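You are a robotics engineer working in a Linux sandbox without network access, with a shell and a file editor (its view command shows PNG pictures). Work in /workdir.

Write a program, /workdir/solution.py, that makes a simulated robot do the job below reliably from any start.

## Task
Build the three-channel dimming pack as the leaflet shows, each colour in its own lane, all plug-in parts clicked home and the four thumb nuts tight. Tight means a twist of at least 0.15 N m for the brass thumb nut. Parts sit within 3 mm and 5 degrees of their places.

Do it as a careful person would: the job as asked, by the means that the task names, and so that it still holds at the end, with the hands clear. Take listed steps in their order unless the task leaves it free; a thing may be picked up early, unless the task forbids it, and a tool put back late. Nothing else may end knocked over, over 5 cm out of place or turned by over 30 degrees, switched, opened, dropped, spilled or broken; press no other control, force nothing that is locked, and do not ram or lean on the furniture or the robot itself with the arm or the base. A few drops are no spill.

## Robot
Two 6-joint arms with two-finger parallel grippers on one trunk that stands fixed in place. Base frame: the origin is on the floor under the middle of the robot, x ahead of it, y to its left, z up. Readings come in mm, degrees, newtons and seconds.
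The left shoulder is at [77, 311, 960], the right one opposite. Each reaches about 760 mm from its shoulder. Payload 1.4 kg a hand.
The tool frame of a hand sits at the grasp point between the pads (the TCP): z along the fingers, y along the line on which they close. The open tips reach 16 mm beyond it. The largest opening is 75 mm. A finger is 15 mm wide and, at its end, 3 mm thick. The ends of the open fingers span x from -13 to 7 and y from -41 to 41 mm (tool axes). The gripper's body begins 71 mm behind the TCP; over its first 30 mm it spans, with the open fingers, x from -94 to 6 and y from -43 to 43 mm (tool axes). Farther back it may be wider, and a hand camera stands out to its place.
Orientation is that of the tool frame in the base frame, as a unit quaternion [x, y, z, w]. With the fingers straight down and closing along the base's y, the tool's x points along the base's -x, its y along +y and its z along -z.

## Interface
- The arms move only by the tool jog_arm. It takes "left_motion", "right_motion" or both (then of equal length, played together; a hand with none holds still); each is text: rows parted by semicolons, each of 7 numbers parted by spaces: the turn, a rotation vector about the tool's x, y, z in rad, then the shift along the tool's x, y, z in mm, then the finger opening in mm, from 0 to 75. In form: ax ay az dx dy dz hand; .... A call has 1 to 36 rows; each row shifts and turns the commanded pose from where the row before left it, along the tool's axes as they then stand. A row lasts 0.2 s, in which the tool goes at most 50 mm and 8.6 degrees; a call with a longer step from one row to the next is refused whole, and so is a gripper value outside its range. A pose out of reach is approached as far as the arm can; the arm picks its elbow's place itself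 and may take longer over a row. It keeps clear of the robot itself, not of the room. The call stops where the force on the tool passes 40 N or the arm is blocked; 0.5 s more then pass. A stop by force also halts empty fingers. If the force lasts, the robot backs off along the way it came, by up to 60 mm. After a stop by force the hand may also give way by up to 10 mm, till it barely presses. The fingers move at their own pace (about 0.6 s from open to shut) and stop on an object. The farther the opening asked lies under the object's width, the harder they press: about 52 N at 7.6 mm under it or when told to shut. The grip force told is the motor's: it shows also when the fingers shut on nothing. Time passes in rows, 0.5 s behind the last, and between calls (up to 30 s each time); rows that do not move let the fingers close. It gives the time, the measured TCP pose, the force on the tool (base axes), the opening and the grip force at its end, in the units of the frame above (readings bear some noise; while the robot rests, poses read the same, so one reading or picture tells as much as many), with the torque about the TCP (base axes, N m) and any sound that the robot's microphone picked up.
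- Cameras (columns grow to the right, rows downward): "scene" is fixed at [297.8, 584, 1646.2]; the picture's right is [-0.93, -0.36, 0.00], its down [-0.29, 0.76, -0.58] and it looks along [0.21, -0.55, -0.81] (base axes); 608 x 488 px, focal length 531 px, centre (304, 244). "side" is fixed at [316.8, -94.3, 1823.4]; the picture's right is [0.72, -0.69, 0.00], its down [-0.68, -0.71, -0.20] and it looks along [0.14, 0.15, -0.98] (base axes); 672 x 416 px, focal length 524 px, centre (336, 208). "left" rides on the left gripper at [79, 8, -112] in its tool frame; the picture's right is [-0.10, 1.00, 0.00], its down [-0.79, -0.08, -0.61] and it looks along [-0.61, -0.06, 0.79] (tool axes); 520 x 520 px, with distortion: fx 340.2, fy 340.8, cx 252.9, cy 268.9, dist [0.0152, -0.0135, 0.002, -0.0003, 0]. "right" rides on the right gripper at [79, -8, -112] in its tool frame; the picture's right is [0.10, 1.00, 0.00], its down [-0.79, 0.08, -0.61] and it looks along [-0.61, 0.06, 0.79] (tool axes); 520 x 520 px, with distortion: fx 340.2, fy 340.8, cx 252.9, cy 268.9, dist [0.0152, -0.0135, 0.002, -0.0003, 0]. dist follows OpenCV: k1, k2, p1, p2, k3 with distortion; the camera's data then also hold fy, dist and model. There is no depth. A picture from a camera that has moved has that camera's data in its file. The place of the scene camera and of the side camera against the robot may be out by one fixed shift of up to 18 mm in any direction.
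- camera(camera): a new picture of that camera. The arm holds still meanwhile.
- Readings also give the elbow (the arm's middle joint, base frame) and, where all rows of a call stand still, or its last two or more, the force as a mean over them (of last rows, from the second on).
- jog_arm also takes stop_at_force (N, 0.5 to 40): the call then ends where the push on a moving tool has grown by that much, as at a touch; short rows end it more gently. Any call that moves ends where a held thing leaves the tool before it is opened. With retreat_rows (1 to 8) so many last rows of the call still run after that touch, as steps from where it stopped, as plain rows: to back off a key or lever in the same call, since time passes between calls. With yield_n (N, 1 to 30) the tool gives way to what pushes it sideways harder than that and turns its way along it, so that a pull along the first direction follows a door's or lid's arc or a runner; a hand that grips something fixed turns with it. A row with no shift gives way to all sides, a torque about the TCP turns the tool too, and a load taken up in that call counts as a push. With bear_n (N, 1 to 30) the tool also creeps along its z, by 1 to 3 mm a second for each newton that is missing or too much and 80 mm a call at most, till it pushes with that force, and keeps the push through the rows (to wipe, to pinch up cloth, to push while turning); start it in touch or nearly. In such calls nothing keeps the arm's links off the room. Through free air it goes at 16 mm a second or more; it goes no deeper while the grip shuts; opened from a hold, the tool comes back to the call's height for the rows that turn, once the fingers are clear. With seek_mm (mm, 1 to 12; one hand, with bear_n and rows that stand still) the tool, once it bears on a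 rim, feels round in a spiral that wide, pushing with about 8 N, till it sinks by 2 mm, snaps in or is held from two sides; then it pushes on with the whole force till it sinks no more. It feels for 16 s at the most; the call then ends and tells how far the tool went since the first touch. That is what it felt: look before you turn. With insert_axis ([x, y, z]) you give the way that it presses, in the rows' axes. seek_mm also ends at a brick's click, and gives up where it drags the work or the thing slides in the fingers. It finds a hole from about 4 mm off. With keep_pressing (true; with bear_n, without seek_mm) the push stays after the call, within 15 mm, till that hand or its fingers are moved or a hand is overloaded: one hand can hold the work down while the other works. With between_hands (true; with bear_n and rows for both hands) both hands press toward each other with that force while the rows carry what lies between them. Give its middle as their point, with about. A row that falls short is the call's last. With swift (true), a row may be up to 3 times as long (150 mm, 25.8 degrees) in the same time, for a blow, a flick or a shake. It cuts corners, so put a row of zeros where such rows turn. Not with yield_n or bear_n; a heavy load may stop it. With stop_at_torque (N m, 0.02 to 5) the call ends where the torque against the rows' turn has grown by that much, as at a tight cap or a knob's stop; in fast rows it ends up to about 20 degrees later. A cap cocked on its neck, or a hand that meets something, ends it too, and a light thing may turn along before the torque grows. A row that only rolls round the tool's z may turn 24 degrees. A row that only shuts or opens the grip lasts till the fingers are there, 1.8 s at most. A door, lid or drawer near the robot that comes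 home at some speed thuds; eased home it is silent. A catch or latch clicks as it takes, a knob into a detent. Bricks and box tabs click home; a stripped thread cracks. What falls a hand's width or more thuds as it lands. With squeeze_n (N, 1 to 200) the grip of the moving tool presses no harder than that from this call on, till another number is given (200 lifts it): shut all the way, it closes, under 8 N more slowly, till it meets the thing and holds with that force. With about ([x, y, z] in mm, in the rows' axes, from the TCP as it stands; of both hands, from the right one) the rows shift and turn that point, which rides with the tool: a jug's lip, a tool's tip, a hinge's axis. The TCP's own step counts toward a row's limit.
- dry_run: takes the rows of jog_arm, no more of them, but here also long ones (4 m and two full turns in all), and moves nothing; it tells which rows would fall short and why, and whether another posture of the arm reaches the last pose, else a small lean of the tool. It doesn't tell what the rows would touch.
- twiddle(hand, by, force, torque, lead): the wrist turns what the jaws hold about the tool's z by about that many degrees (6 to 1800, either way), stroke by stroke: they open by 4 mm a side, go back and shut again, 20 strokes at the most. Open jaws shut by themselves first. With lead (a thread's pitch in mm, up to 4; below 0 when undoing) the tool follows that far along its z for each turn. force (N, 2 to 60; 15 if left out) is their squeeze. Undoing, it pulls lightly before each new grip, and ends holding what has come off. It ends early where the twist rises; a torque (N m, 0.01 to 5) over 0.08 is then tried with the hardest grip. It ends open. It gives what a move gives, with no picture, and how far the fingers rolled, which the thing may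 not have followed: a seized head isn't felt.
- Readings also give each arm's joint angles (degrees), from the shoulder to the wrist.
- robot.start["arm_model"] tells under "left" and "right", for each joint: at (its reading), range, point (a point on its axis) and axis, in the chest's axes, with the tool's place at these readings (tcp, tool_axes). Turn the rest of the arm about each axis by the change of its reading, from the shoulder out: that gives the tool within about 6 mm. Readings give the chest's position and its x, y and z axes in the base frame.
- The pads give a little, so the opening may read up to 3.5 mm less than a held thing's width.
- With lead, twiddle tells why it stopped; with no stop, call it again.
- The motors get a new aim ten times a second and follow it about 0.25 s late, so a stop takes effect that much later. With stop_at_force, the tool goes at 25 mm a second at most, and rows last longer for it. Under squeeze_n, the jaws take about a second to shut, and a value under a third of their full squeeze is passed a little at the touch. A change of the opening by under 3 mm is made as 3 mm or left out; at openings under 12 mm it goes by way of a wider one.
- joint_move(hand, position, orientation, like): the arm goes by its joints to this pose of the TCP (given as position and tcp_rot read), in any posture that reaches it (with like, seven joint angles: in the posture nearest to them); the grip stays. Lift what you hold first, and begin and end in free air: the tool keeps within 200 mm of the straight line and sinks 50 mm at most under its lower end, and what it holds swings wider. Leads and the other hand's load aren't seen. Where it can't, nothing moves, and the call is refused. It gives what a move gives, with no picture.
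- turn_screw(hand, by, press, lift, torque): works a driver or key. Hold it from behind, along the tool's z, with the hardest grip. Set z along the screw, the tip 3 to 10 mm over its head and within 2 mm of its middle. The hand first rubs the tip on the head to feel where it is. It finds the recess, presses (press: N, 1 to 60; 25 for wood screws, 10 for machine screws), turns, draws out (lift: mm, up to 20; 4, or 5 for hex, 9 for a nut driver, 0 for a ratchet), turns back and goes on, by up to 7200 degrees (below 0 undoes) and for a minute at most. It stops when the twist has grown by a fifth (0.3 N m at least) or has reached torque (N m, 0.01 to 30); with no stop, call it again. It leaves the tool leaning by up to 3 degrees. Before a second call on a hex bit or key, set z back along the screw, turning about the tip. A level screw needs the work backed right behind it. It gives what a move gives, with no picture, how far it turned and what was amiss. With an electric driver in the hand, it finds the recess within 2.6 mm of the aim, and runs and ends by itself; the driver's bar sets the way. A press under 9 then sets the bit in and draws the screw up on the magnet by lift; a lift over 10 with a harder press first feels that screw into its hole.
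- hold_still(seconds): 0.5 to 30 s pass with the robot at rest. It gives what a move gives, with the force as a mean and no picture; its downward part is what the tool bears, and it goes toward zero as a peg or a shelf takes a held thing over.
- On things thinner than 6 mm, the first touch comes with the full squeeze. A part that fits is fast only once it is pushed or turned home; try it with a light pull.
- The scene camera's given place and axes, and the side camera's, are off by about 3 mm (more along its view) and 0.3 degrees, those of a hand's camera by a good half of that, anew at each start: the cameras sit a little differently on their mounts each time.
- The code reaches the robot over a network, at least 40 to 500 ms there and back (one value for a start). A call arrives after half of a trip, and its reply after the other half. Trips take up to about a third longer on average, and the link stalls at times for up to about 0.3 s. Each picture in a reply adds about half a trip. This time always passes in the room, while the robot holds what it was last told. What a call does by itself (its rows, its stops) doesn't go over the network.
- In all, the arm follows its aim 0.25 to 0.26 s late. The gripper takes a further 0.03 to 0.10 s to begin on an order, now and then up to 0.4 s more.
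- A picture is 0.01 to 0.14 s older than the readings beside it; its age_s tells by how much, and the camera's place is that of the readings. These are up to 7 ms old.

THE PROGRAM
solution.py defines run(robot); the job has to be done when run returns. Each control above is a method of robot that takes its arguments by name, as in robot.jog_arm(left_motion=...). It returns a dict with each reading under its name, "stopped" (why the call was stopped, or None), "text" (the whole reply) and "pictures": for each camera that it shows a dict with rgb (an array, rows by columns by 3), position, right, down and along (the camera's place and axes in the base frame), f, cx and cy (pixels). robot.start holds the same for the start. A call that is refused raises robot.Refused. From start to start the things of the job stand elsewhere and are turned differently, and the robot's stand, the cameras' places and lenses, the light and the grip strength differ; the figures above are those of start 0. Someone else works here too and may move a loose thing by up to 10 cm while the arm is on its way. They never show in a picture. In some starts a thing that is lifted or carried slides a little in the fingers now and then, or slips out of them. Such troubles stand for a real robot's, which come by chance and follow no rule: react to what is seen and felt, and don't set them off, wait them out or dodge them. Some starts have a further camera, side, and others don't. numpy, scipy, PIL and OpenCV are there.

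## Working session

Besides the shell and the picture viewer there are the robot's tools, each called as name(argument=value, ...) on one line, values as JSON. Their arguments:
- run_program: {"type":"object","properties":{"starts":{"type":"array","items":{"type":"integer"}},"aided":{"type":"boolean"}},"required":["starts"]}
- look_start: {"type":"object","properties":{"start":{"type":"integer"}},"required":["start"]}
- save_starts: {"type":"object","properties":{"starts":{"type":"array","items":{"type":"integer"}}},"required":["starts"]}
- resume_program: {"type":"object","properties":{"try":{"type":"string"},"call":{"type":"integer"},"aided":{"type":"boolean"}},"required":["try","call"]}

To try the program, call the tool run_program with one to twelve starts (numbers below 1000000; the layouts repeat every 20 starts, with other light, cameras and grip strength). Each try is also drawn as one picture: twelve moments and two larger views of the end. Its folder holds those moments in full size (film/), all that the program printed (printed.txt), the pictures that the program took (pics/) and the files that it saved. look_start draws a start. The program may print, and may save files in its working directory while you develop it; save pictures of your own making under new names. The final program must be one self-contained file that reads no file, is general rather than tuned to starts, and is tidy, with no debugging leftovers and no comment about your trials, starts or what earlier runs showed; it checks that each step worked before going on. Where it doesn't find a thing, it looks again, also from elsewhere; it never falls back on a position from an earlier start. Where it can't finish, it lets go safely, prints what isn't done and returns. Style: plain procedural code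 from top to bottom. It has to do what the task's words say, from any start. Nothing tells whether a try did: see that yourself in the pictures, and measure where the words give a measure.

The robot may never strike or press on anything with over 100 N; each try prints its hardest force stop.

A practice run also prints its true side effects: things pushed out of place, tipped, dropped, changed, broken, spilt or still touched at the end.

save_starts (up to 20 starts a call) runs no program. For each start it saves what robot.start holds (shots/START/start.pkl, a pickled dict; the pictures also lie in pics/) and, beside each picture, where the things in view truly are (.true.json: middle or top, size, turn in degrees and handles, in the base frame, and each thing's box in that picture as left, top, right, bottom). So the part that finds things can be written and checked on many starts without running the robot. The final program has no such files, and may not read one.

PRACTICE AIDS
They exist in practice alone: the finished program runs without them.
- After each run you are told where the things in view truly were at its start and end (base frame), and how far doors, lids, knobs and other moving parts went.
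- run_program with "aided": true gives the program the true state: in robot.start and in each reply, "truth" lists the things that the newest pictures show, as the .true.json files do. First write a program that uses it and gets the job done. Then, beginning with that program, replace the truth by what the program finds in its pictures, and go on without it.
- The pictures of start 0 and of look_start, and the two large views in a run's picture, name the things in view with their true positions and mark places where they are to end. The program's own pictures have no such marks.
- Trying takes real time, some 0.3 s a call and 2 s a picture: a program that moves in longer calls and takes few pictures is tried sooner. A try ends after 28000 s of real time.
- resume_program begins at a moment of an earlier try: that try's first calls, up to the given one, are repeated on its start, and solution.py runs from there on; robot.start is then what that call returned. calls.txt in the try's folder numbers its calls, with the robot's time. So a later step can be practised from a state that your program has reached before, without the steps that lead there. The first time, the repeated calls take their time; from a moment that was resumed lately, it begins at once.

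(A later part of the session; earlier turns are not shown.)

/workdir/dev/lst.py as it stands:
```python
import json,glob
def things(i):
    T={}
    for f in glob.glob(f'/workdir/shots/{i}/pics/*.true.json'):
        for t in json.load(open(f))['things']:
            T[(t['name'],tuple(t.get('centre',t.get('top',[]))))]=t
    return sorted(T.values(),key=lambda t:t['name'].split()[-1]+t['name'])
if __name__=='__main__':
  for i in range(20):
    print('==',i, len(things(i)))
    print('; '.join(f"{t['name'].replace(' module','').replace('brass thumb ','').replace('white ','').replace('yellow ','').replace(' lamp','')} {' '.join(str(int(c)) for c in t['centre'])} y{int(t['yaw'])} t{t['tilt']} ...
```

```bash
cd /workdir; cat src/65_find.py src/68_stock.py
```

```text
# ---------------------------------------------------------------------------------------------------- recognising parts

HIDDEN = 9
OUTWARD = circle(1, 0, count=16)[:, :2]
LIES = np.array([about(2, yaw * DEG) @ Rotation.align_vectors([UP], [unit(np.array(up, float))])[0].as_matrix()
                 for up in itertools.product((0, 1), (0, 1), (1, 0, -1)) if any(up) for yaw in range(0, 360, 30)])


def colour_labels(view):
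    """For each pixel 1 + the index of its colour, 0 for mat and wood, or HIDDEN where the hand is."""
    if 'labels' not in view:
        red, green, blue = np.moveaxis(view['image'] / np.float32(state[view['hand']]['grey']) + .025, -1, 0)
        warm, cool = np.log(red / green), np.log(blue / green)
        masks = dict(white=(cool > -.38) & (np.abs(warm - .11) < .14) & ((cool - warm < -.2) & (green > .3) | (green > 1.35)),
                     yellow=(cool < np.maximum(-.3 - 1.25 * warm, -.85)) & (warm > -.15), blue=cool > .2,
                     red=warm > .25 - .8 * np.minimum(cool, 0), green=(warm < -.2) & (cool < .08))
        view['labels'] = np.zeros(warm.shape, np.uint8)
        for colour, mask in masks.items():
            mask = cv2.medianBlur(np.uint8(mask), 3)
            for way, size in ((cv2.MORPH_OPEN, 5 if colour == 'white' else 3), (cv2.MORPH_CLOSE, 3)):
                mask = cv2.morphologyEx(mask, way, np.ones((size, size)))
            view['labels'][mask > 0] = 1 + COLOURS.index(colour)
        paint_out(view, view['labels'], [(gripper_shape(round(view['gap']))['solids'], view['tool'])], 3)
    return view['labels']


def paint_out(view, labels, things, margin):
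    """Marks the (solids, pose) things, and so many pixels round them, as hidden."""
    for solids, pose in things:
        for points in solids:
            points = carry(pose, points)
            if ((points - view['camera'][:3, 3]) @ view['camera'][:3, 2]).min() > 5:
                outline = cv2.convexHull(np.clip(project(view, points), -3000, 3000).round().astype(np.int32))
                cv2.fillConvexPoly(labels, outline, HIDDEN)
                cv2.polylines(labels, [outline], True, HIDDEN, 2 * margin + 1)
    return labels


def labels_at(view, labels, points):
    pixels = project(view, points).round().astype(int)
    inside = ((pixels > 1) & (pixels < np.array(labels.shape[::-1]) - 2)).all(-1)
    return np.where(inside, labels[pixels[..., 1] * inside, pixels[..., 0] * inside], HIDDEN)


def outline_map(view, colour, others):
    """Signed distance to the outline of a colour's patches, its slopes, and where something else may hide that outline."""
    labels = paint_out(view, colour_labels(view).copy(), others, 0)
    own = np.uint8(labels == 1 + COLOURS.index(colour))
    hidden = cv2.dilate(np.uint8((labels > 0) & (own == 0)), np.ones((5, 5)))
    hidden[[0, 1, -2, -1]] = hidden[:, [0, 1, -2, -1]] = 1
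    for outline in cv2.findContours(own, cv2.RETR_CCOMP, cv2.CHAIN_APPROX_SIMPLE)[0]:
        if cv2.contourArea(outline) < 500:
            cv2.fillPoly(own, [outline], 1)
    outside, inside = (np.minimum(cv2.distanceTransform(mask, cv2.DIST_L2, 5), 99) for mask in (1 - own, own))
    distance = cv2.GaussianBlur(outside - inside + own - .5, (0, 0), 1)
    return np.dstack([distance, *np.gradient(distance)[::-1], np.float32(hidden)])


def fit_outlines(views, maps, body, poses, prior):
    """Slides many poses of a convex body onto the outlines. Gives poses, each view's shifts and misfits, best first."""
    start, shifts = poses, np.zeros((len(poses), len(views), 3))
    firmness = np.diag(np.r_[np.zeros(6), np.full(3 * len(views), VIEW_SHIFT ** -2 if len(views) > 1 else 1e4)])
    firmness[:6, :6] = np.linalg.inv(prior)
    for stage, blur in enumerate((16, 12, 9, 7, 5, 4, 3, 3, 2.5, 2, 2, 1.5, 1.5, 1.5)):
        moves, errors, seen = [], [], []
        for k, (view, outlines) in enumerate(zip(views, maps)):
            corners = carry(poses, body)
            tips = (project(view, corners) @ OUTWARD.T).argmax(1)
            tips = np.take_along_axis(corners, tips[..., None], 1)
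            points = np.concatenate([(tips * share + np.roll(tips, 1, 1) * (1 - share)) for share in (.2, .5, .8)], 1)
            local = carry(inverse(view['camera']), points + shifts[:, k, None])
            found = sample(outlines, project(view, points + shifts[:, k, None]))
            pull = np.concatenate([found[..., 1:3], -(found[..., 1:3] * local[..., :2]).sum(-1, keepdims=True) / local[..., 2:]], -1)
            pull = pull * view['focal'][0] / local[..., 2:] @ view['camera'][:3, :3].T
            moves.append(np.concatenate([pull, np.cross(points - poses[:, None, :3, 3], pull),
                                         np.kron(np.arange(len(views)) == k, pull)], -1))
            errors.append(found[..., 0])
            seen.append((found[..., 3] < .5) * np.tile(np.linalg.norm(tips - np.roll(tips, 1, 1), axis=-1) + 2, 3))
            seen[-1] /= np.tile(np.linalg.norm(tips - np.roll(tips, 1, 1), axis=-1) + 2, 3).sum(1, keepdims=True)
        moves, errors, seen = (np.concatenate(column, 1) for column in (moves, errors, seen))
        nearness = 1 / (1 + (errors / blur) ** 2)
        misfit = .5 + (seen * (.5 - nearness)).sum(1) / len(views) + .004 * (shifts ** 2).sum(-1).mean(1)
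        weighted = np.swapaxes(moves * (40 * seen * nearness ** 2 / blur ** 2)[..., None], 1, 2)
        home = np.hstack([step_between(poses, start), -shifts.reshape(len(poses), -1)])
        damping = np.diag(np.r_[np.zeros(3), np.full(3, 1e4 if stage < 2 else 4), np.zeros(3 * len(views))])
        steps = np.linalg.solve(weighted @ moves + firmness + damping, (home @ firmness)[..., None] - weighted @ errors[..., None])[..., 0]
        order = np.argsort(misfit)[:None if stage < 5 else 50]
        poses, shifts, start = nudged(poses, steps[:, :6])[order], (shifts + steps[:, 6:].reshape(shifts.shape))[order], start[order]
    return poses, shifts, misfit[order]


def shifted(views, shifts):
    return [dict(view, camera=frame(-shift) @ view['camera'], tool=frame(-shift) @ view['tool']) for view, shift in zip(views, shifts)]


def mark_evidence(views, name, pose, blockers):
    """From -1 to 1: whether the kind's marks show where the pose puts them. 0 where no view faces them."""
    votes, weights = [0.], [.15]
    for view, mark in itertools.product(views, KINDS[name]['marks']):
        spot = carry(pose, [mark])
        facing = unit(view['camera'][:3, 3] - spot[0]) @ pose[:3, 2] * np.sign(mark[2])
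        if facing > .2 and in_sight(view, spot, blockers)[0]:
            face = [0, 0, np.clip(mark[2], -12 if name == 'dimmer' else -99, 12 if name == 'dimmer' else 99)]
            around = face + circle(1, 0, count=12) * np.where(KINDS[name]['round'], 5.5, KINDS[name]['size'] / 2 - 2.5)
            plain = np.median(np.log(sample(view['image'], project(view, carry(pose, around))) + 8), 0)
            near = np.log(sample(view['image'], project(view, carry(pose, mark + circle(.8, 0, count=6)))) + 8)
            votes.append(np.clip((np.abs(near - plain).max() - .42) / .2, -1, 1))
            weights.append(min(facing, .5) ** 2 * 4)
    return float(np.dot(votes, weights) / sum(weights))


def ground_under(point):
    """Height of the mat or the table under a point."""
    local = carry(inverse(state['case']), [point])[0, :2]
    on_mat = ((local > MAT[:, :2].min(0)) & (local < MAT[:, :2].max(0))).all()
    return BOARD_Z - (MAT_DROP if on_mat else TABLE_DROP)


def levelled(name, pose, within=7 * DEG):
    """The pose with a face, or a round body's side, made level; None if it leans more than that."""
    up = pose[2, :3]
    if KINDS[name]['round'] and abs(up[2]) < .7:
        target = unit(up * [1, 1, 0])
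    else:
        target = np.sign(up) * (np.arange(3) == np.abs(up).argmax())
    axis = np.cross(target, up)
    return pose @ frame(turn=rotation(unit(axis) * math.asin(np.linalg.norm(axis)))) if up @ target > math.cos(within) else None


def same_lie(name, first, second):
    alike = np.abs((first[:3, :3] * second[:3, :3]).sum(0)) > .94
    return first[:3, 2] @ second[:3, 2] > .94 and (KINDS[name]['round'] or alike.all()) and np.linalg.norm(first[:3, 3] - second[:3, 3]) < 6


def blockers_of(part=None):
    return [(CASE, state['case'])] + [(other['shape'], other['pose']) for other in state['parts'] if other is not part]


def identify(views, colour, point, names):
    """The likeliest part of that colour near the point, as a dict with its kind, pose and score."""
    views = sorted((view for view in views if labels_at(view, colour_labels(view), point) != HIDDEN),
                   key=lambda view: np.linalg.norm(view['camera'][:3, 3] - point))[:6]
    if len(views) < 2:
        return None
    others = [(shape, pose) for shape, pose in blockers_of() if np.linalg.norm(pose[:3, 3] - point) < np.abs(shape['corners']).max() + 80]
    maps = [outline_map(view, colour, [(shape['solids'], pose) for shape, pose in others]) for view in views]
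    options = []
    for name in names:
        kept = []
        for pose, shifts, misfit in zip(*fit_outlines(views, maps, KINDS[name]['body'], frame(point, LIES), spread(10, 40))):
            if len(kept) < 8 and not any(same_lie(name, pose, other) for *_, other in kept):
                kept.append((misfit, name, shifts, pose))
        options += kept
    options.sort(key=lambda option: option[0])
    found = []
    for misfit, name, shifts, pose in [option for option in options if option[0] < options[0][0] + .15][:8]:
        shape, level = KINDS[name]['shape'], levelled(name, pose, 12 * DEG)
        for start, lean in [(pose, 4)] + ([] if level is None else [(level, .3)]):
            fit = fit_edges(shifted(views, shifts), shape, start, spread(1, (lean, lean, 3)), others, (3, 2.5), 6)
            sunk = ground_under(fit['pose'][:3, 3]) - carry(fit['pose'], shape['corners'])[:, 2].min()
            marks = mark_evidence(shifted(views, shifts + fit['shifts']), name, fit['pose'], others)
            resting = lean < 1 and abs(sunk) < 4
            found.append(dict(kind=name, colour=colour, shape=shape, pose=fit['pose'], marks=marks, resting=resting,
                              misfit=misfit, match=fit['match'],
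                              score=fit['match'] - misfit + .15 * marks + .06 * resting - .02 * max(sunk - 4, 0)))
    found.sort(key=lambda part: -part['score'])
    rivals = [part['score'] for part in found if part['kind'] != found[0]['kind'] or part['pose'][:3, 2] @ found[0]['pose'][:3, 2] < .8]
    return dict(found[0], lead=found[0]['score'] - max(rivals, default=-1))


def strange_spots(views):
    """Places, with their colours, where the views agree on something that is not known yet. Clearest first."""
    xs, ys, zs = np.arange(-244, 230, 4.), np.arange(-500, 500, 4.), np.array([5, 16, 25, 34]) - TABLE_DROP
    points = np.stack(np.meshgrid(xs, ys, zs, indexing='ij'), -1).reshape(-1, 3)
    open_floor = (points[:, 0] < 132) | (np.abs(points[:, 1] + 10) > 255) & (points[:, 1] < 430)
    points = carry(state['case'], points)
    votes = np.zeros((HIDDEN + 1, len(points)), np.float32)
    known = [([block(136, 236, -MAT_DROP, RIM)], state['case'])] + obstacles()[1:]
    for view in views:
        votes[labels_at(view, paint_out(view, colour_labels(view).copy(), known, 4), points), np.arange(len(points))] += 1
    spots = []
    for index, colour in enumerate(COLOURS):
        share = open_floor * votes[index + 1] / (votes[:HIDDEN].sum(0) + .7)
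        share = cv2.GaussianBlur(share.reshape(len(xs), len(ys), len(zs)), (0, 0), .8).ravel()
        places, share = points[share > .42], share[share > .42]
        while len(places):
            middle = places[share.argmax()]
            for _ in range(4):
                near = np.linalg.norm(places - middle, axis=1) < (13 if colour == 'yellow' else 20)
                middle = np.average(places[near], 0, (share[near] - .4) ** 2)
            spots.append((share.max() + near.sum() / 500, colour, middle))
            rest = (np.linalg.norm((places - middle)[:, :2], axis=1) > (17 if colour == 'yellow' else 25)) & (share < share.max())
            places, share = places[rest], share[rest]
    return [spot[1:] for spot in sorted(spots, key=lambda spot: -spot[0])]


# ---------------------------------------------------------------------------------------------------- keeping stock

QUANTITIES = dict(outlet=3, fuse=3, dimmer=1, nut=4, lens=1, knob=1)


def parts_of(name, colour=None):
    return [part for part in state['parts'] if part['kind'] == name and colour in (None, part['colour'])]


def forget(part):
    state['parts'] = [other for other in state['parts'] if other is not part]


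def missing(colour):
    """The kinds of which a part of this colour has not been found."""
    return [name for name in KINDS if colour in KINDS[name]['colours'] and len(parts_of(name, colour)) < QUANTITIES[name]]


def nearer_hand(point):
    return min(HANDS, key=lambda hand: np.linalg.norm(SHOULDER[hand] - point))


def close_views(hand, point, angles=((-55, 40), (0, 10), (55, 40)), distance=195):
    take_turn(hand)
    views = [look_at(hand, point, bearing(hand, point) + turn * DEG, slant * DEG, distance, 75.) for turn, slant in angles]
    return [view for view in views if view]


def examine(colour, point, names, hand=None):
    """Identifies a part from close by, with more views of its top where it could lie either way."""
    hand = hand or nearer_hand(point)
    views = close_views(hand, point)
    part = identify(views, colour, point, names)
    for turn in (0, 180, 90, 270):
        if not part or part['score'] < -.15 or part['lead'] > .1 and part['score'] > .3:
            break
        top = part['pose'][:3, 2]
        view = look_at(hand, part['pose'][:3, 3], math.atan2(-top[1], -top[0]) + turn * DEG, 55 * DEG, 195, 75.)
        views += [view] if view else []
        part = identify(views, colour, part['pose'][:3, 3], names) or part
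    return dict(part, examined=True) if part and part['score'] > 0 else None


def take_stock(views):
    """Adds the parts that the views show and that are not known yet."""
    for closely in (False, True):
        for colour, point in strange_spots(views)[:40 if not closely else 12]:
            taken = any(np.linalg.norm(part['pose'][:3, 3] - point) < 13 for part in state['parts'])
            if missing(colour) and not taken:
                part = examine(colour, point, missing(colour)) if closely else identify(views, colour, point, missing(colour))
                if part and (closely or part['score'] > .25 and (part['lead'] > .1 or part['kind'] != 'dimmer')):
                    state['parts'].append(part)
        if not any(missing(colour) for colour in COLOURS):
            return


def find_plate(views):
    """Finds the plate by its red and blue rings."""
    rings = {'red': [], 'blue': []}
    for view, colour in itertools.product(views, rings):
        mask = np.uint8(colour_labels(view) == 1 + COLOURS.index(colour))
        for outline in cv2.findContours(mask, cv2.RETR_LIST, cv2.CHAIN_APPROX_NONE)[0]:
            points = on_level(view, outline[:, 0], BOARD_Z + 4)
            radii = np.linalg.norm(points - points.mean(0), axis=1)
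            if 14 < radii.mean() < 24 and radii.std() < 1.1:
                rings[colour].append((view, points.mean(0)))
    for (view, red), (other, blue) in itertools.product(*rings.values()):
        if view is other and abs(np.linalg.norm(red - blue) - 124) < 8:
            pose = frame((red + blue) / 2, about(2, math.atan2(blue[0] - red[0], red[1] - blue[1]))) @ frame([35, 0, 0])
            fit = fit_edges([view], PLATE, pose, spread(3, 1), (), (10, 4, 2.5), 30)
            if fit['match'] > .55:
                state['parts'].append(dict(kind='plate', colour='black', shape=PLATE, pose=fit['pose']))
                return


def survey(hand, spots):
    take_turn(hand)
    views = []
    for x, y, turn, slant in spots:
        point = carry(state['case'], [[x, y, -MAT_DROP]])[0]
        views.append(look_at(hand, point, bearing(hand, point) + turn * DEG, slant * DEG, 300, 75.))
    return [view for view in views if view]


def survey_all():
    """Looks over the whole mat with both hands."""
    near, far = ((-165, -45, 25), (-165, 45, 25), (-70, 0, 5)), ((50, -35, 30), (50, 35, 30))
    views = survey('right', [(x, y, turn, slant) for y in (-330, -170) for x, turn, slant in near + far[:1]])
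    views += survey('left', [(x, y, turn, slant) for y in (0, 170, 340) for x, turn, slant in near + far * (y > 0)])
    if not parts_of('plate'):
        find_plate(views)
    take_stock(views)
```

```bash
cd /workdir; cat src/70_grasp.py dev/hooks.py dev/env.py dev/build.py
```

```text
# ---------------------------------------------------------------------------------------------------- choosing grasps

PINCH = np.array([-1., 0., 8.])
PAD = np.array([[x, 0, z] for x in np.arange(-7.5, 6, 1.5) for z in np.arange(-9, 14, 1.5)])
HALF_TURN = frame(turn=about(2, np.array([0, math.pi])))
OPENING, APPROACH, NO = 9., 26., -1e3


def grasps_of(name):
    """Tool poses in a part's frame, with the widths gripped, a merit, and a family that tells axis and angle."""
    if ('grasps', name) not in state:
        size, is_round, found = KINDS[name]['size'], KINDS[name]['round'], []
        for axis in (1,) if is_round else (1, 0):
            half = np.array([3.5 if is_round else size[1 - axis] / 2, size[2] / 2])
            offsets = [(u, 0, v) for u in np.arange(-6, 7, 2) for v in np.arange(-4, 5) * max(half[1] / 4, 2)]
            angles = np.repeat(np.arange(-180, 180, 4), len(offsets))
            poses = frame(np.tile(offsets, (90, 1)), tool_turn(0., angles * DEG)) @ frame(-PINCH)
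            pads = carry(poses, PAD)[..., ::2]
            touch = (np.abs(pads) < half - .7).all(-1)
            share = touch.sum(1) * 1.5 ** 2 / min(170, 4 * (half - .7).prod())
            middle = (pads * touch[..., None]).sum(1) / np.maximum(touch.sum(1), 1)[:, None]
            merit = 2 * np.minimum(share, 1) - np.abs(middle) @ [.1, .03] - .4 * (size[axis] < 15)
            keep = share > .36
            found.append((frame(turn=about(2, (1 - axis) * math.pi / 2)) @ poses[keep], np.full(keep.sum(), size[axis]),
                          merit[keep], angles[keep] + 1000 * axis))
        state['grasps', name] = dict(zip(('poses', 'widths', 'merits', 'families'), map(np.concatenate, zip(*found))))
    return state['grasps', name]


def symmetries(name):
    return frame(turn=about(2, np.arange(0, 360, 12) * DEG)) if KINDS[name]['round'] else HALF_TURN


def room_at(poses, gaps, tops):
    """Clearance of the open hand at each pose, over a height map or else over level ground at height 0."""
    room = np.zeros(len(poses))
    for gap in np.unique(gaps):
        points = hand_points(gap)
        for chunk in np.array_split(np.flatnonzero(gaps == gap), 1 + len(poses) // 2000):
            room[chunk] = clearance(tops, poses[chunk], points) if tops is not None else (poses[chunk, 2, :3] @ points.T).min(1) + poses[chunk, 2, 3]
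    return room


def ease(hand, poses, gaps, tops, wanted=True):
    """How well the hand can take each pose: about 0 at best, NO where it can't. Without a hand, reach is not checked."""
    scores, gaps = np.full(poses.shape[:-2], NO), np.broadcast_to(gaps, poses.shape[:-2])
    able = (poses[..., 2, 2] < -.55) & (np.abs(poses[..., 2, 1]) < .8) & wanted
    slack = np.full(able.sum(), 99.)
    if hand:
        slack = np.minimum(joint_slack(hand, poses[able]), joint_slack(hand, raised(poses[able], APPROACH)))
    able[able], slack = slack > 2, slack[slack > 2]
    room = room_at(poses[able], gaps[able], tops)
    merit = -np.maximum(1 - slack / 12, 0) ** 2 - np.maximum(1 - room / 4, 0) - .8 * (1 + poses[able][:, 2, 2])
    scores[able] = np.where(room > 1.2, merit, NO)
    return scores


def best_of_families(scores, families, count):
    """Indices of the best feasible grasps, one of each family, spread over the families."""
    order = np.argsort(-scores)
    order = order[scores[order] > NO / 2]
    order = order[np.sort(np.unique(families[order], return_index=True)[1])]
    return order if len(order) <= count else order[np.sort(np.unique(families[order] // 16, return_index=True)[1])][:count]


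def grounded(name, turn):
    """The part with that turn, its lowest point at height 0."""
    pose = frame(turn=turn)
    return raised(pose, -carry(pose, KINDS[name]['shape']['corners'])[..., 2].min(-1))


def setting_down(name, rest):
    """For each grasp: how well it sets the part down in a resting pose, and the tool's pose for that.

    Where the hand can't lean far enough, the part is let go a little tipped and falls the rest of the way.
    """
    grasps = grasps_of(name)
    axes = (rest @ grasps['poses'])[:, :3, 1]
    tips = np.array([0, 3, -3, 6, -6, 9, -9, 12, -12, 15, -15])[:, None] * DEG
    turns = rotation((tips[..., None] * axes).reshape(-1, 3)).reshape(len(tips), -1, 3, 3) @ rest[:3, :3]
    tools = raised(grounded(name, turns), .6) @ grasps['poses']
    scores = ease(None, tools, grasps['widths'] + OPENING, None, np.abs(axes[:, 2]) < .1) - (tips / (11 * DEG)) ** 2
    return scores.max(0), np.take_along_axis(tools, scores.argmax(0)[None, :, None, None], 0)[0]


def free_places(part):
    """Frames on the mat, turned every way, with nothing close by."""
    spots = np.array([[x, y, -MAT_DROP] for x in np.arange(-170, 90, 26) for y in np.arange(-350, 350, 28)])
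    spots = frame(carry(state['case'], spots))
    spots = spots[clearance(height_map(obstacles([part]), 4), spots, np.vstack([circle(r, 1, count=16) for r in (0, 14, 28)])) > 0]
    return (spots[:, None] @ frame(turn=about(2, np.arange(0, 360, 20) * DEG))).reshape(-1, 4, 4)


def plan_staging(part, now, rest, wanted, tops):
    """The best way to set the part down, in a resting pose, where a wanted grasp can take it up again."""
    grasps, places = grasps_of(part['kind']), free_places(part)
    gaps = grasps['widths'] + OPENING
    setting, tools = setting_down(part['kind'], rest)
    takes, puts = np.full(len(places), NO), []
    for hand in HANDS:
        for turned in rest @ HALF_TURN:
            scores = wanted[hand] + grasps['merits'] + ease(None, turned @ grasps['poses'], gaps, None, wanted[hand] > NO / 2)
            for k in best_of_families(scores, grasps['families'], 5):
                takes = np.maximum(takes, scores[k] + ease(hand, places @ turned @ grasps['poses'][k], gaps[k], tops, takes < scores[k]))
    for hand in HANDS:
        scores = now[hand].max(0) + grasps['merits'] + setting
        for k in best_of_families(scores, grasps['families'], 6):
            total = scores[k] + takes + ease(hand, places @ tools[k], gaps[k], tops, takes > NO / 2)
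            total -= np.linalg.norm(places[:, :3, 3] - part['pose'][:3, 3], axis=1) / 1500
            puts.append((total.max(), hand, k, places[total.argmax()]))
    score, hand, k, place = max(puts, key=lambda put: put[0], default=(NO,) * 4)
    if score < NO / 2:
        return None
    turned = symmetries(part['kind'])[now[hand][:, k].argmax()]
    return dict(score=score, hand=hand, turned=turned, grasp=grasps['poses'][k], width=grasps['widths'][k],
                release=place @ tools[k] @ inverse(grasps['poses'][k]), rest=place @ rest)


def plan_move(part, seat):
    """How to bring a part to its seat, or a step nearer to it: a plan with a release pose is such a step."""
    name, grasps = part['kind'], grasps_of(part['kind'])
    turns, tops = symmetries(name)[:, None], height_map(obstacles([part]))
    now = {hand: ease(hand, part['pose'] @ turns @ grasps['poses'], grasps['widths'] + OPENING, tops) for hand in HANDS}
    there = {hand: ease(hand, seat @ turns @ grasps['poses'], grasps['widths'] + 5, tops) for hand in HANDS}
    totals = {hand: now[hand].max(0) + there[hand].max(0) + grasps['merits'] for hand in HANDS}
    hand = max(HANDS, key=lambda hand: totals[hand].max())
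    k = totals[hand].argmax()
    direct = dict(score=totals[hand][k], hand=hand, turned=turns[now[hand][:, k].argmax(), 0], grasp=grasps['poses'][k],
                  width=grasps['widths'][k], seat=seat @ turns[there[hand][:, k].argmax(), 0])
    if direct['score'] > -1.5:
        return direct
    upright = grounded(name, np.eye(3))
    plan = plan_staging(part, now, upright, {hand: there[hand].max(0) for hand in HANDS}, tops)
    if direct['score'] > NO / 2 and not (plan and plan['score'] > 1 and not part.get('staged')):
        return direct
    if plan:
        return plan
    uprighting = dict.fromkeys(HANDS, setting_down(name, upright)[0])
    plans = [plan_staging(part, now, grounded(name, about(axis, side * math.pi / 2)), uprighting, tops)
             for axis in ((1,) if KINDS[name]['round'] else (0, 1)) for side in (-1, 1)]
    return max(filter(None, plans), key=lambda plan: plan['score'], default=None)


import pickle, os, sys, time
np.set_printoptions(precision=2,suppress=True,linewidth=220)
START=int(os.getcwd().split('start')[-1].split('_')[0]) if 'start' in os.getcwd() else 0
DBG=dict(n=0,tag='')
def look(camera):
    p=state['robot'].camera(camera=camera)['pictures'][camera]; v=make_view(p,camera if camera in HANDS else None); DBG['n']+=1; v['n']=DBG['n']; v['rgb']=p['rgb']
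    q=dict(p); q['rgb']=cv2.imencode('.png',p['rgb'])[1]
    pickle.dump(dict(p=q,hand=v['hand'],gap=v.get('gap'),tag=DBG['tag'],terms=state[camera]['terms'] if v['hand'] else None,mount=state[camera]['mount'] if v['hand'] else None,case=state.get('case'),clock=state['reply']['clock']),open(f"v{DBG['n']:04d}.pkl",'wb'))
    return v
def save_state(name='state.pkl'):
    pickle.dump({k:v for k,v in state.items() if k not in('robot','reply') and not isinstance(k,tuple)},open(name,'wb'))
_log=open('log.txt','a',buffering=1)
def log(*a): print(f"[{state['reply']['clock']:.0f} v{DBG['n']}]",*a,file=_log)
import sys,glob,pickle,time,os
sys.path.insert(0,'/workdir/dev')
for _f in sorted(glob.glob('/workdir/src/[0-9]*.py')): exec(compile(open(_f).read(),_f,'exec'))
np.set_printoptions(precision=2,suppress=True,linewidth=200)
MOUNT = {'left': frame([79.05, 7.48, -112.22], rotation([-.49662, -.54671, 1.60173])),
         'right': frame([78.84, -7.73, -112.17], rotation([-.53429, -.48357, 1.4158]))}
def fresh():
    for h in HANDS: state[h]=dict(terms=USUAL_TERMS.copy(),droop=np.zeros(6),gap=75.,mount=MOUNT[h],sightings=[],grey=np.array([125.,122,115]))
    state.update(parts=[],numbers=np.r_[USUAL_TERMS,USUAL_TERMS,np.zeros(3)])
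fresh()
exec(open('/workdir/dev/draw.py').read())
from lst import things
U6=np.array([1,1,1,DEG,DEG,DEG])
DATA={0:'010_start0',**{i:f'011_start{i}' for i in (1,2,5,6,8,9,14,16,19)}}
def load_state(run,name='state.pkl'):
    state.update(pickle.load(open(f'/workdir/runs/{run}/{name}','rb')))
def meta(run):
    f=f'/workdir/runs/{run}/meta.pkl'
    if not os.path.exists(f):
        M={}; sw={}
        for g in sorted(glob.glob(f'/workdir/runs/{run}/v*.pkl')):
            d=pickle.load(open(g,'rb')); h=d['hand']; J=d.get('joints')
            if h and J is None:
                J=arm_joints(h,picture_pose(d['p'])@inverse(d['mount'])); J[0]=sw[h]=np.clip(sw.get(h,J[0]),J[0]-BACKLASH,J[0]+BACKLASH)
            M[int(g[-8:-4])]=(d['tag'],J)
        pickle.dump(M,open(f,'wb'))
    return pickle.load(open(f,'rb'))
def load_view(run,n,own=False):
    d=pickle.load(open(f'/workdir/runs/{run}/v{n:04d}.pkl','rb')); p=d['p']; p['rgb']=cv2.imdecode(p['rgb'],1); h=d['hand']
    v=make_view(p,None)
    if h:
        state[h]['mount']=d['mount']
        if own: state[h]['terms']=d['terms']; state['case']=d['case']
        v.update(hand=h,gap=d['gap'],joints=d['joints'] if 'joints' in d else meta(run)[n][1]); place_view(v)
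    v.update(rgb=p['rgb'],tag=d['tag'],n=n,case=d['case'],extra=d.get('extra')); return v
def tags(run): return {n:m[0] for n,m in meta(run).items()}
def views(run,tag): return [load_view(run,n) for n,t in tags(run).items() if t==tag]
def set_grey(run):
    for h in HANDS:
        V=[v for v in views(run,'cal') if v['hand']==h]; P=carry(state['case'],np.c_[np.full(20,-95.),np.linspace(-110,110,20),np.full(20,-10.)])
        state[h]['grey']=np.median(np.vstack([sample(v['image'],project(v,P[in_sight(v,P)])) for v in V if in_sight(v,P).any()]),0)
def recal(run):
    f=f'/workdir/runs/{run}/state3.pkl'
    if os.path.exists(f): state.update(pickle.load(open(f,'rb'))); return
    old=pickle.load(open(f'/workdir/runs/{run}/state2.pkl' if os.path.exists(f'/workdir/runs/{run}/state2.pkl') else f'/workdir/runs/{run}/state.pkl','rb')); fresh(); S={h:[] for h in HANDS}
    for h in HANDS: state[h]['terms']=np.r_[old[h]['terms'],0,0,0]
    for v in views(run,'cal'):
        if not v['hand']: continue
        r=fit_edges([v],CASE,old['case'],spread(4,1),(),(12,5,3),30)
        if r['match']>.55 and r['count']>300:
            c=np.linalg.inv(r['information']+np.linalg.inv(spread(30,10)))+play_spread(v,r['pose'][:3,3])
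            S[v['hand']].append((v['joints'],inverse(v['camera'])@r['pose'],np.linalg.inv(np.linalg.cholesky(c))))
    for h in HANDS: state[h]['sightings']=S[h]
    state['numbers'][42:44]=old['case'][:2,3]
    for k in range(4): recalibrate()
    set_grey(run); pickle.dump({k:v for k,v in state.items() if k not in('robot','reply') and not isinstance(k,tuple)},open(f,'wb'))
import glob,sys
def source(): return ''.join(open(f).read() for f in sorted(glob.glob('/workdir/src/[0-9]*.py')))
if __name__=='__main__':
    s=source()
    for f in sys.argv[1:]: s+='\n\n'+open(f).read()
    open('/workdir/solution.py','w').write(s.rstrip('\n')+'\n'); print(s.count('\n'),'lines')
```

View /workdir/start0/pics/000_scene.png

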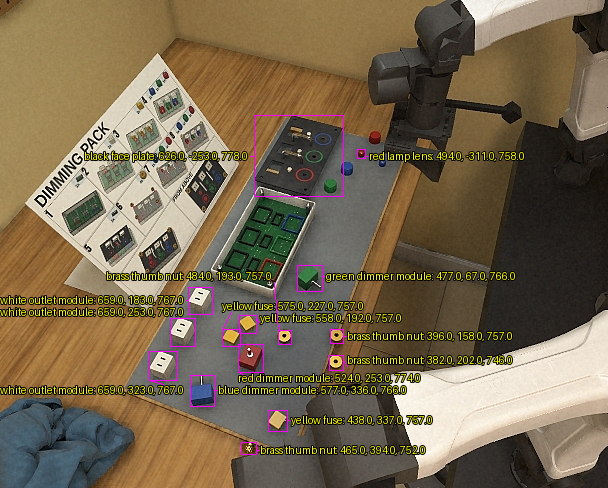

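```bash
cd /workdir; ls runs | tail -5; ls runs/012*/ | head -20; head -8 runs/012*/calls.txt | cut -c1-250; tail -3 runs/012*/calls.txt | cut -c1-250; cat dev/draw.py; cat dev/lst.py; cat dev/tplan.py; du -sh runs; df -h . | tail -1
```

```text
011_start5
011_start6
011_start8
011_start9
012_start1
calls.txt
film
film.png
log.txt
pics
printed.txt
solution.py
1 0.9 s joint_move
2 3.8 s jog_arm
3 4.9 s jog_arm
4 6.0 s jog_arm
5 7.3 s jog_arm
6 8.4 s jog_arm
7 9.5 s jog_arm
8 10.8 s jog_arm
31 44.9 s jog_arm
32 46.0 s jog_arm
33 47.9 s jog_arm
def overlay(view,items,scale=3,box=None,blockers=(),gain=1.,text=''):
    H,W=view['image'].shape[:2]
    if isinstance(box,(int,float)):
        c=project(view,items[0][1][:3,3]); box=(int(c[0]-box),int(c[1]-box),int(c[0]+box),int(c[1]+box))
    x0,y0,x1,y1=box or (0,0,W,min(H,330) if view['hand'] else H)
    src=np.clip(view.get('rgb',view['image'])*gain,0,255).astype(np.uint8)[:,:,::-1]
    M=np.array([[scale,0,-x0*scale],[0,scale,-y0*scale]],float)
    im=cv2.warpAffine(src,M,(int((x1-x0)*scale),int((y1-y0)*scale)),flags=cv2.INTER_CUBIC)
    for k,(shape,pose) in enumerate(items):
        e=edge_evidence(view,shape,pose,blockers,2)
        if e is None: continue
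        for u in (project(view,carry(pose,shape['at'][e[3]]))-[x0,y0])*scale:
            if abs(u).max()<1e4: cv2.circle(im,(int(u[0]*16),int(u[1]*16)),14,[(255,0,255),(255,255,0),(0,255,255)][k%3],-1,cv2.LINE_AA,4)
    if text: cv2.putText(im,text,(3,13),0,.45,(0,255,255),1)
    return im
def grid(ims,cols,out='/workdir/tmp/a.png'):
    H=max(i.shape[0] for i in ims);W=max(i.shape[1] for i in ims)
    ims=[cv2.copyMakeBorder(i,0,H-i.shape[0],0,W-i.shape[1],0) for i in ims]
    while len(ims)%cols: ims.append(np.zeros_like(ims[0]))
    cv2.imwrite(out,np.vstack([np.hstack(ims[i:i+cols]) for i in range(0,len(ims),cols)]))
import json,glob
def things(i):
    T={}
    for f in glob.glob(f'/workdir/shots/{i}/pics/*.true.json'):
        for t in json.load(open(f))['things']:
            T[(t['name'],tuple(t.get('centre',t.get('top',[]))))]=t
    return sorted(T.values(),key=lambda t:t['name'].split()[-1]+t['name'])
if __name__=='__main__':
  for i in range(20):
    print('==',i, len(things(i)))
    print('; '.join(f"{t['name'].replace(' module','').replace('brass thumb ','').replace('white ','').replace('yellow ','').replace(' lamp','')} {' '.join(str(int(c)) for c in t['centre'])} y{int(t['yaw'])} t{t['tilt']}" for t in things(i)))
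from env import *
def seat_of(name,y):
    if name in SOCKETS: return state['case']@frame([SOCKETS[name][0],y,KINDS[name]['size'][2]/2])
def tiltyaw(T): return 'tilt %.0f yaw %.0f'%(math.atan2(T[2,0],-T[2,2])/DEG*-1, math.atan2(-T[0,1],T[1,1])/DEG)
if __name__=='__main__':
  R=[x for s in 'ab' for x in pickle.load(open(f'../tmp/close{s}.pkl','rb'))]
  for i in eval(sys.argv[1]):
    recal(DATA[i]); state['parts']=[r for j,k,r in R if j==i]+[dict(kind='plate',colour='black',shape=PLATE,pose=state['case']@frame([27,-262,4]))]; print('==',i,state['case'][:2,3])
    for name in ('outlet','fuse','dimmer'):
        for y,c in list(zip(LANES,LANE_COLOURS))[::-1]:
            P=[p for p in parts_of(name,c if name=='dimmer' else None) if not p.get('done')]
            if not P: continue
            p=P[0]; seat=seat_of(name,y); out=f'{name} {c} tilt {math.acos(np.clip(p["pose"][2,2],-1,1))/DEG:.0f}:'
            for step in range(4):
                t=time.time(); plan=plan_move(p,seat)
                if not plan: out+=' NONE'; break
                out+=f" | {plan['hand'][0]} w{plan['width']:.0f} {plan['score']:.1f} {tiltyaw(p['pose']@plan['turned']@plan['grasp'])} -> {tiltyaw(plan.get('seat',plan.get('release'))@plan['grasp'])} {'SEAT' if 'seat' in plan else 'tip %.0f'%(np.linalg.norm(step_between(plan['release'],plan['rest'])[3:])/DEG)} {time.time()-t:.1f}s"
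                if 'seat' in plan: break
                p['pose']=plan['rest']; p['staged']=True
            p['pose']=seat; p['done']=True; print(out)
1.1G	runs
/dev/vda        252G  2.7G   79G   4% /
```

```bash
cd /workdir; wc -l runs/011_start1/calls.txt; grep -c camera runs/011_start1/calls.txt; sed -n 1,30p runs/011_start1/calls.txt | tr '\n' ';'; ls runs/011_start1/pics | head -5; ls runs/011_start1/pics | wc -l; du -sh runs/011_start1/pics; cat shots/0/pics/000_scene.true.json | head -c 1500
```

```text
252 runs/011_start1/calls.txt
123
1 0.9 s joint_move;2 1.8 s joint_move;3 4.1 s jog_arm;4 6.5 s jog_arm;5 6.7 s camera;6 9.8 s jog_arm;7 10.0 s camera;8 11.7 s jog_arm;9 11.9 s camera;10 14.4 s jog_arm;11 14.6 s camera;12 17.7 s jog_arm;13 17.9 s camera;14 21.6 s jog_arm;15 21.8 s camera;16 23.8 s jog_arm;17 24.0 s camera;18 26.3 s jog_arm;19 26.4 s camera;20 30.1 s jog_arm;21 30.3 s camera;22 33.4 s jog_arm;23 33.6 s camera;24 36.1 s jog_arm;25 36.3 s camera;26 38.0 s jog_arm;27 38.2 s camera;28 41.7 s jog_arm;29 44.9 s jog_arm;30 45.0 s camera;000_left.json
000_left.png
000_right.json
000_right.png
000_scene.json
254
47M	runs/011_start1/pics
{"time_s": 0.0, "things": [{"name": "black face plate", "centre": [626.0, -253.0, 778.0], "size": [232.0, 132.0, 31.0], "yaw": -90.0, "tilt": 0, "foot_top_z": [762.0, 794.0], "box": [254, 115, 343, 196]}, {"name": "white outlet module", "centre": [659.0, 323.0, 767.0], "size": [34.0, 28.0, 33.0], "yaw": -90.0, "tilt": 0, "foot_top_z": [751.0, 784.0], "box": [149, 351, 177, 380]}, {"name": "white outlet module", "centre": [659.0, 253.0, 767.0], "size": [34.0, 28.0, 33.0], "yaw": -90.0, "tilt": 0, "foot_top_z": [751.0, 784.0], "box": [170, 318, 195, 346]}, {"name": "white outlet module", "centre": [659.0, 183.0, 767.0], "size":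 [34.0, 28.0, 33.0], "yaw": -90.0, "tilt": 0, "foot_top_z": [751.0, 784.0], "box": [188, 287, 212, 314]}, {"name": "yellow fuse", "centre": [438.0, 337.0, 757.0], "size": [24.0, 12.0, 22.0], "yaw": -103.0, "tilt": 90, "foot_top_z": [751.0, 763.0], "box": [268, 410, 287, 431]}, {"name": "yellow fuse", "centre": [575.0, 227.0, 757.0], "size": [24.0, 12.0, 22.0], "yaw": -4.0, "tilt": 90, "foot_top_z": [751.0, 763.0], "box": [222, 329, 240, 346]}, {"name": "yellow fuse", "centre": [558.0, 192.0, 757.0], "size": [24.0, 12.0, 22.0], "yaw": -33.0, "tilt": 90, "foot_top_z": [751.0, 763.0], "box": [239, 315, 256, 333]}, {"name": "red dimmer module", "centre": [524.0, 253.0, 774.0], "size": [36.0, 30.0, 46.0], "yaw": -90.0, "tilt": 0, "foot_top_z": [751.0, 797.0], "box": [238, 344, 263, 372]}, {"name": "green dimmer module", "centre": [477.0, 67.0, 766.0], "size": 
```

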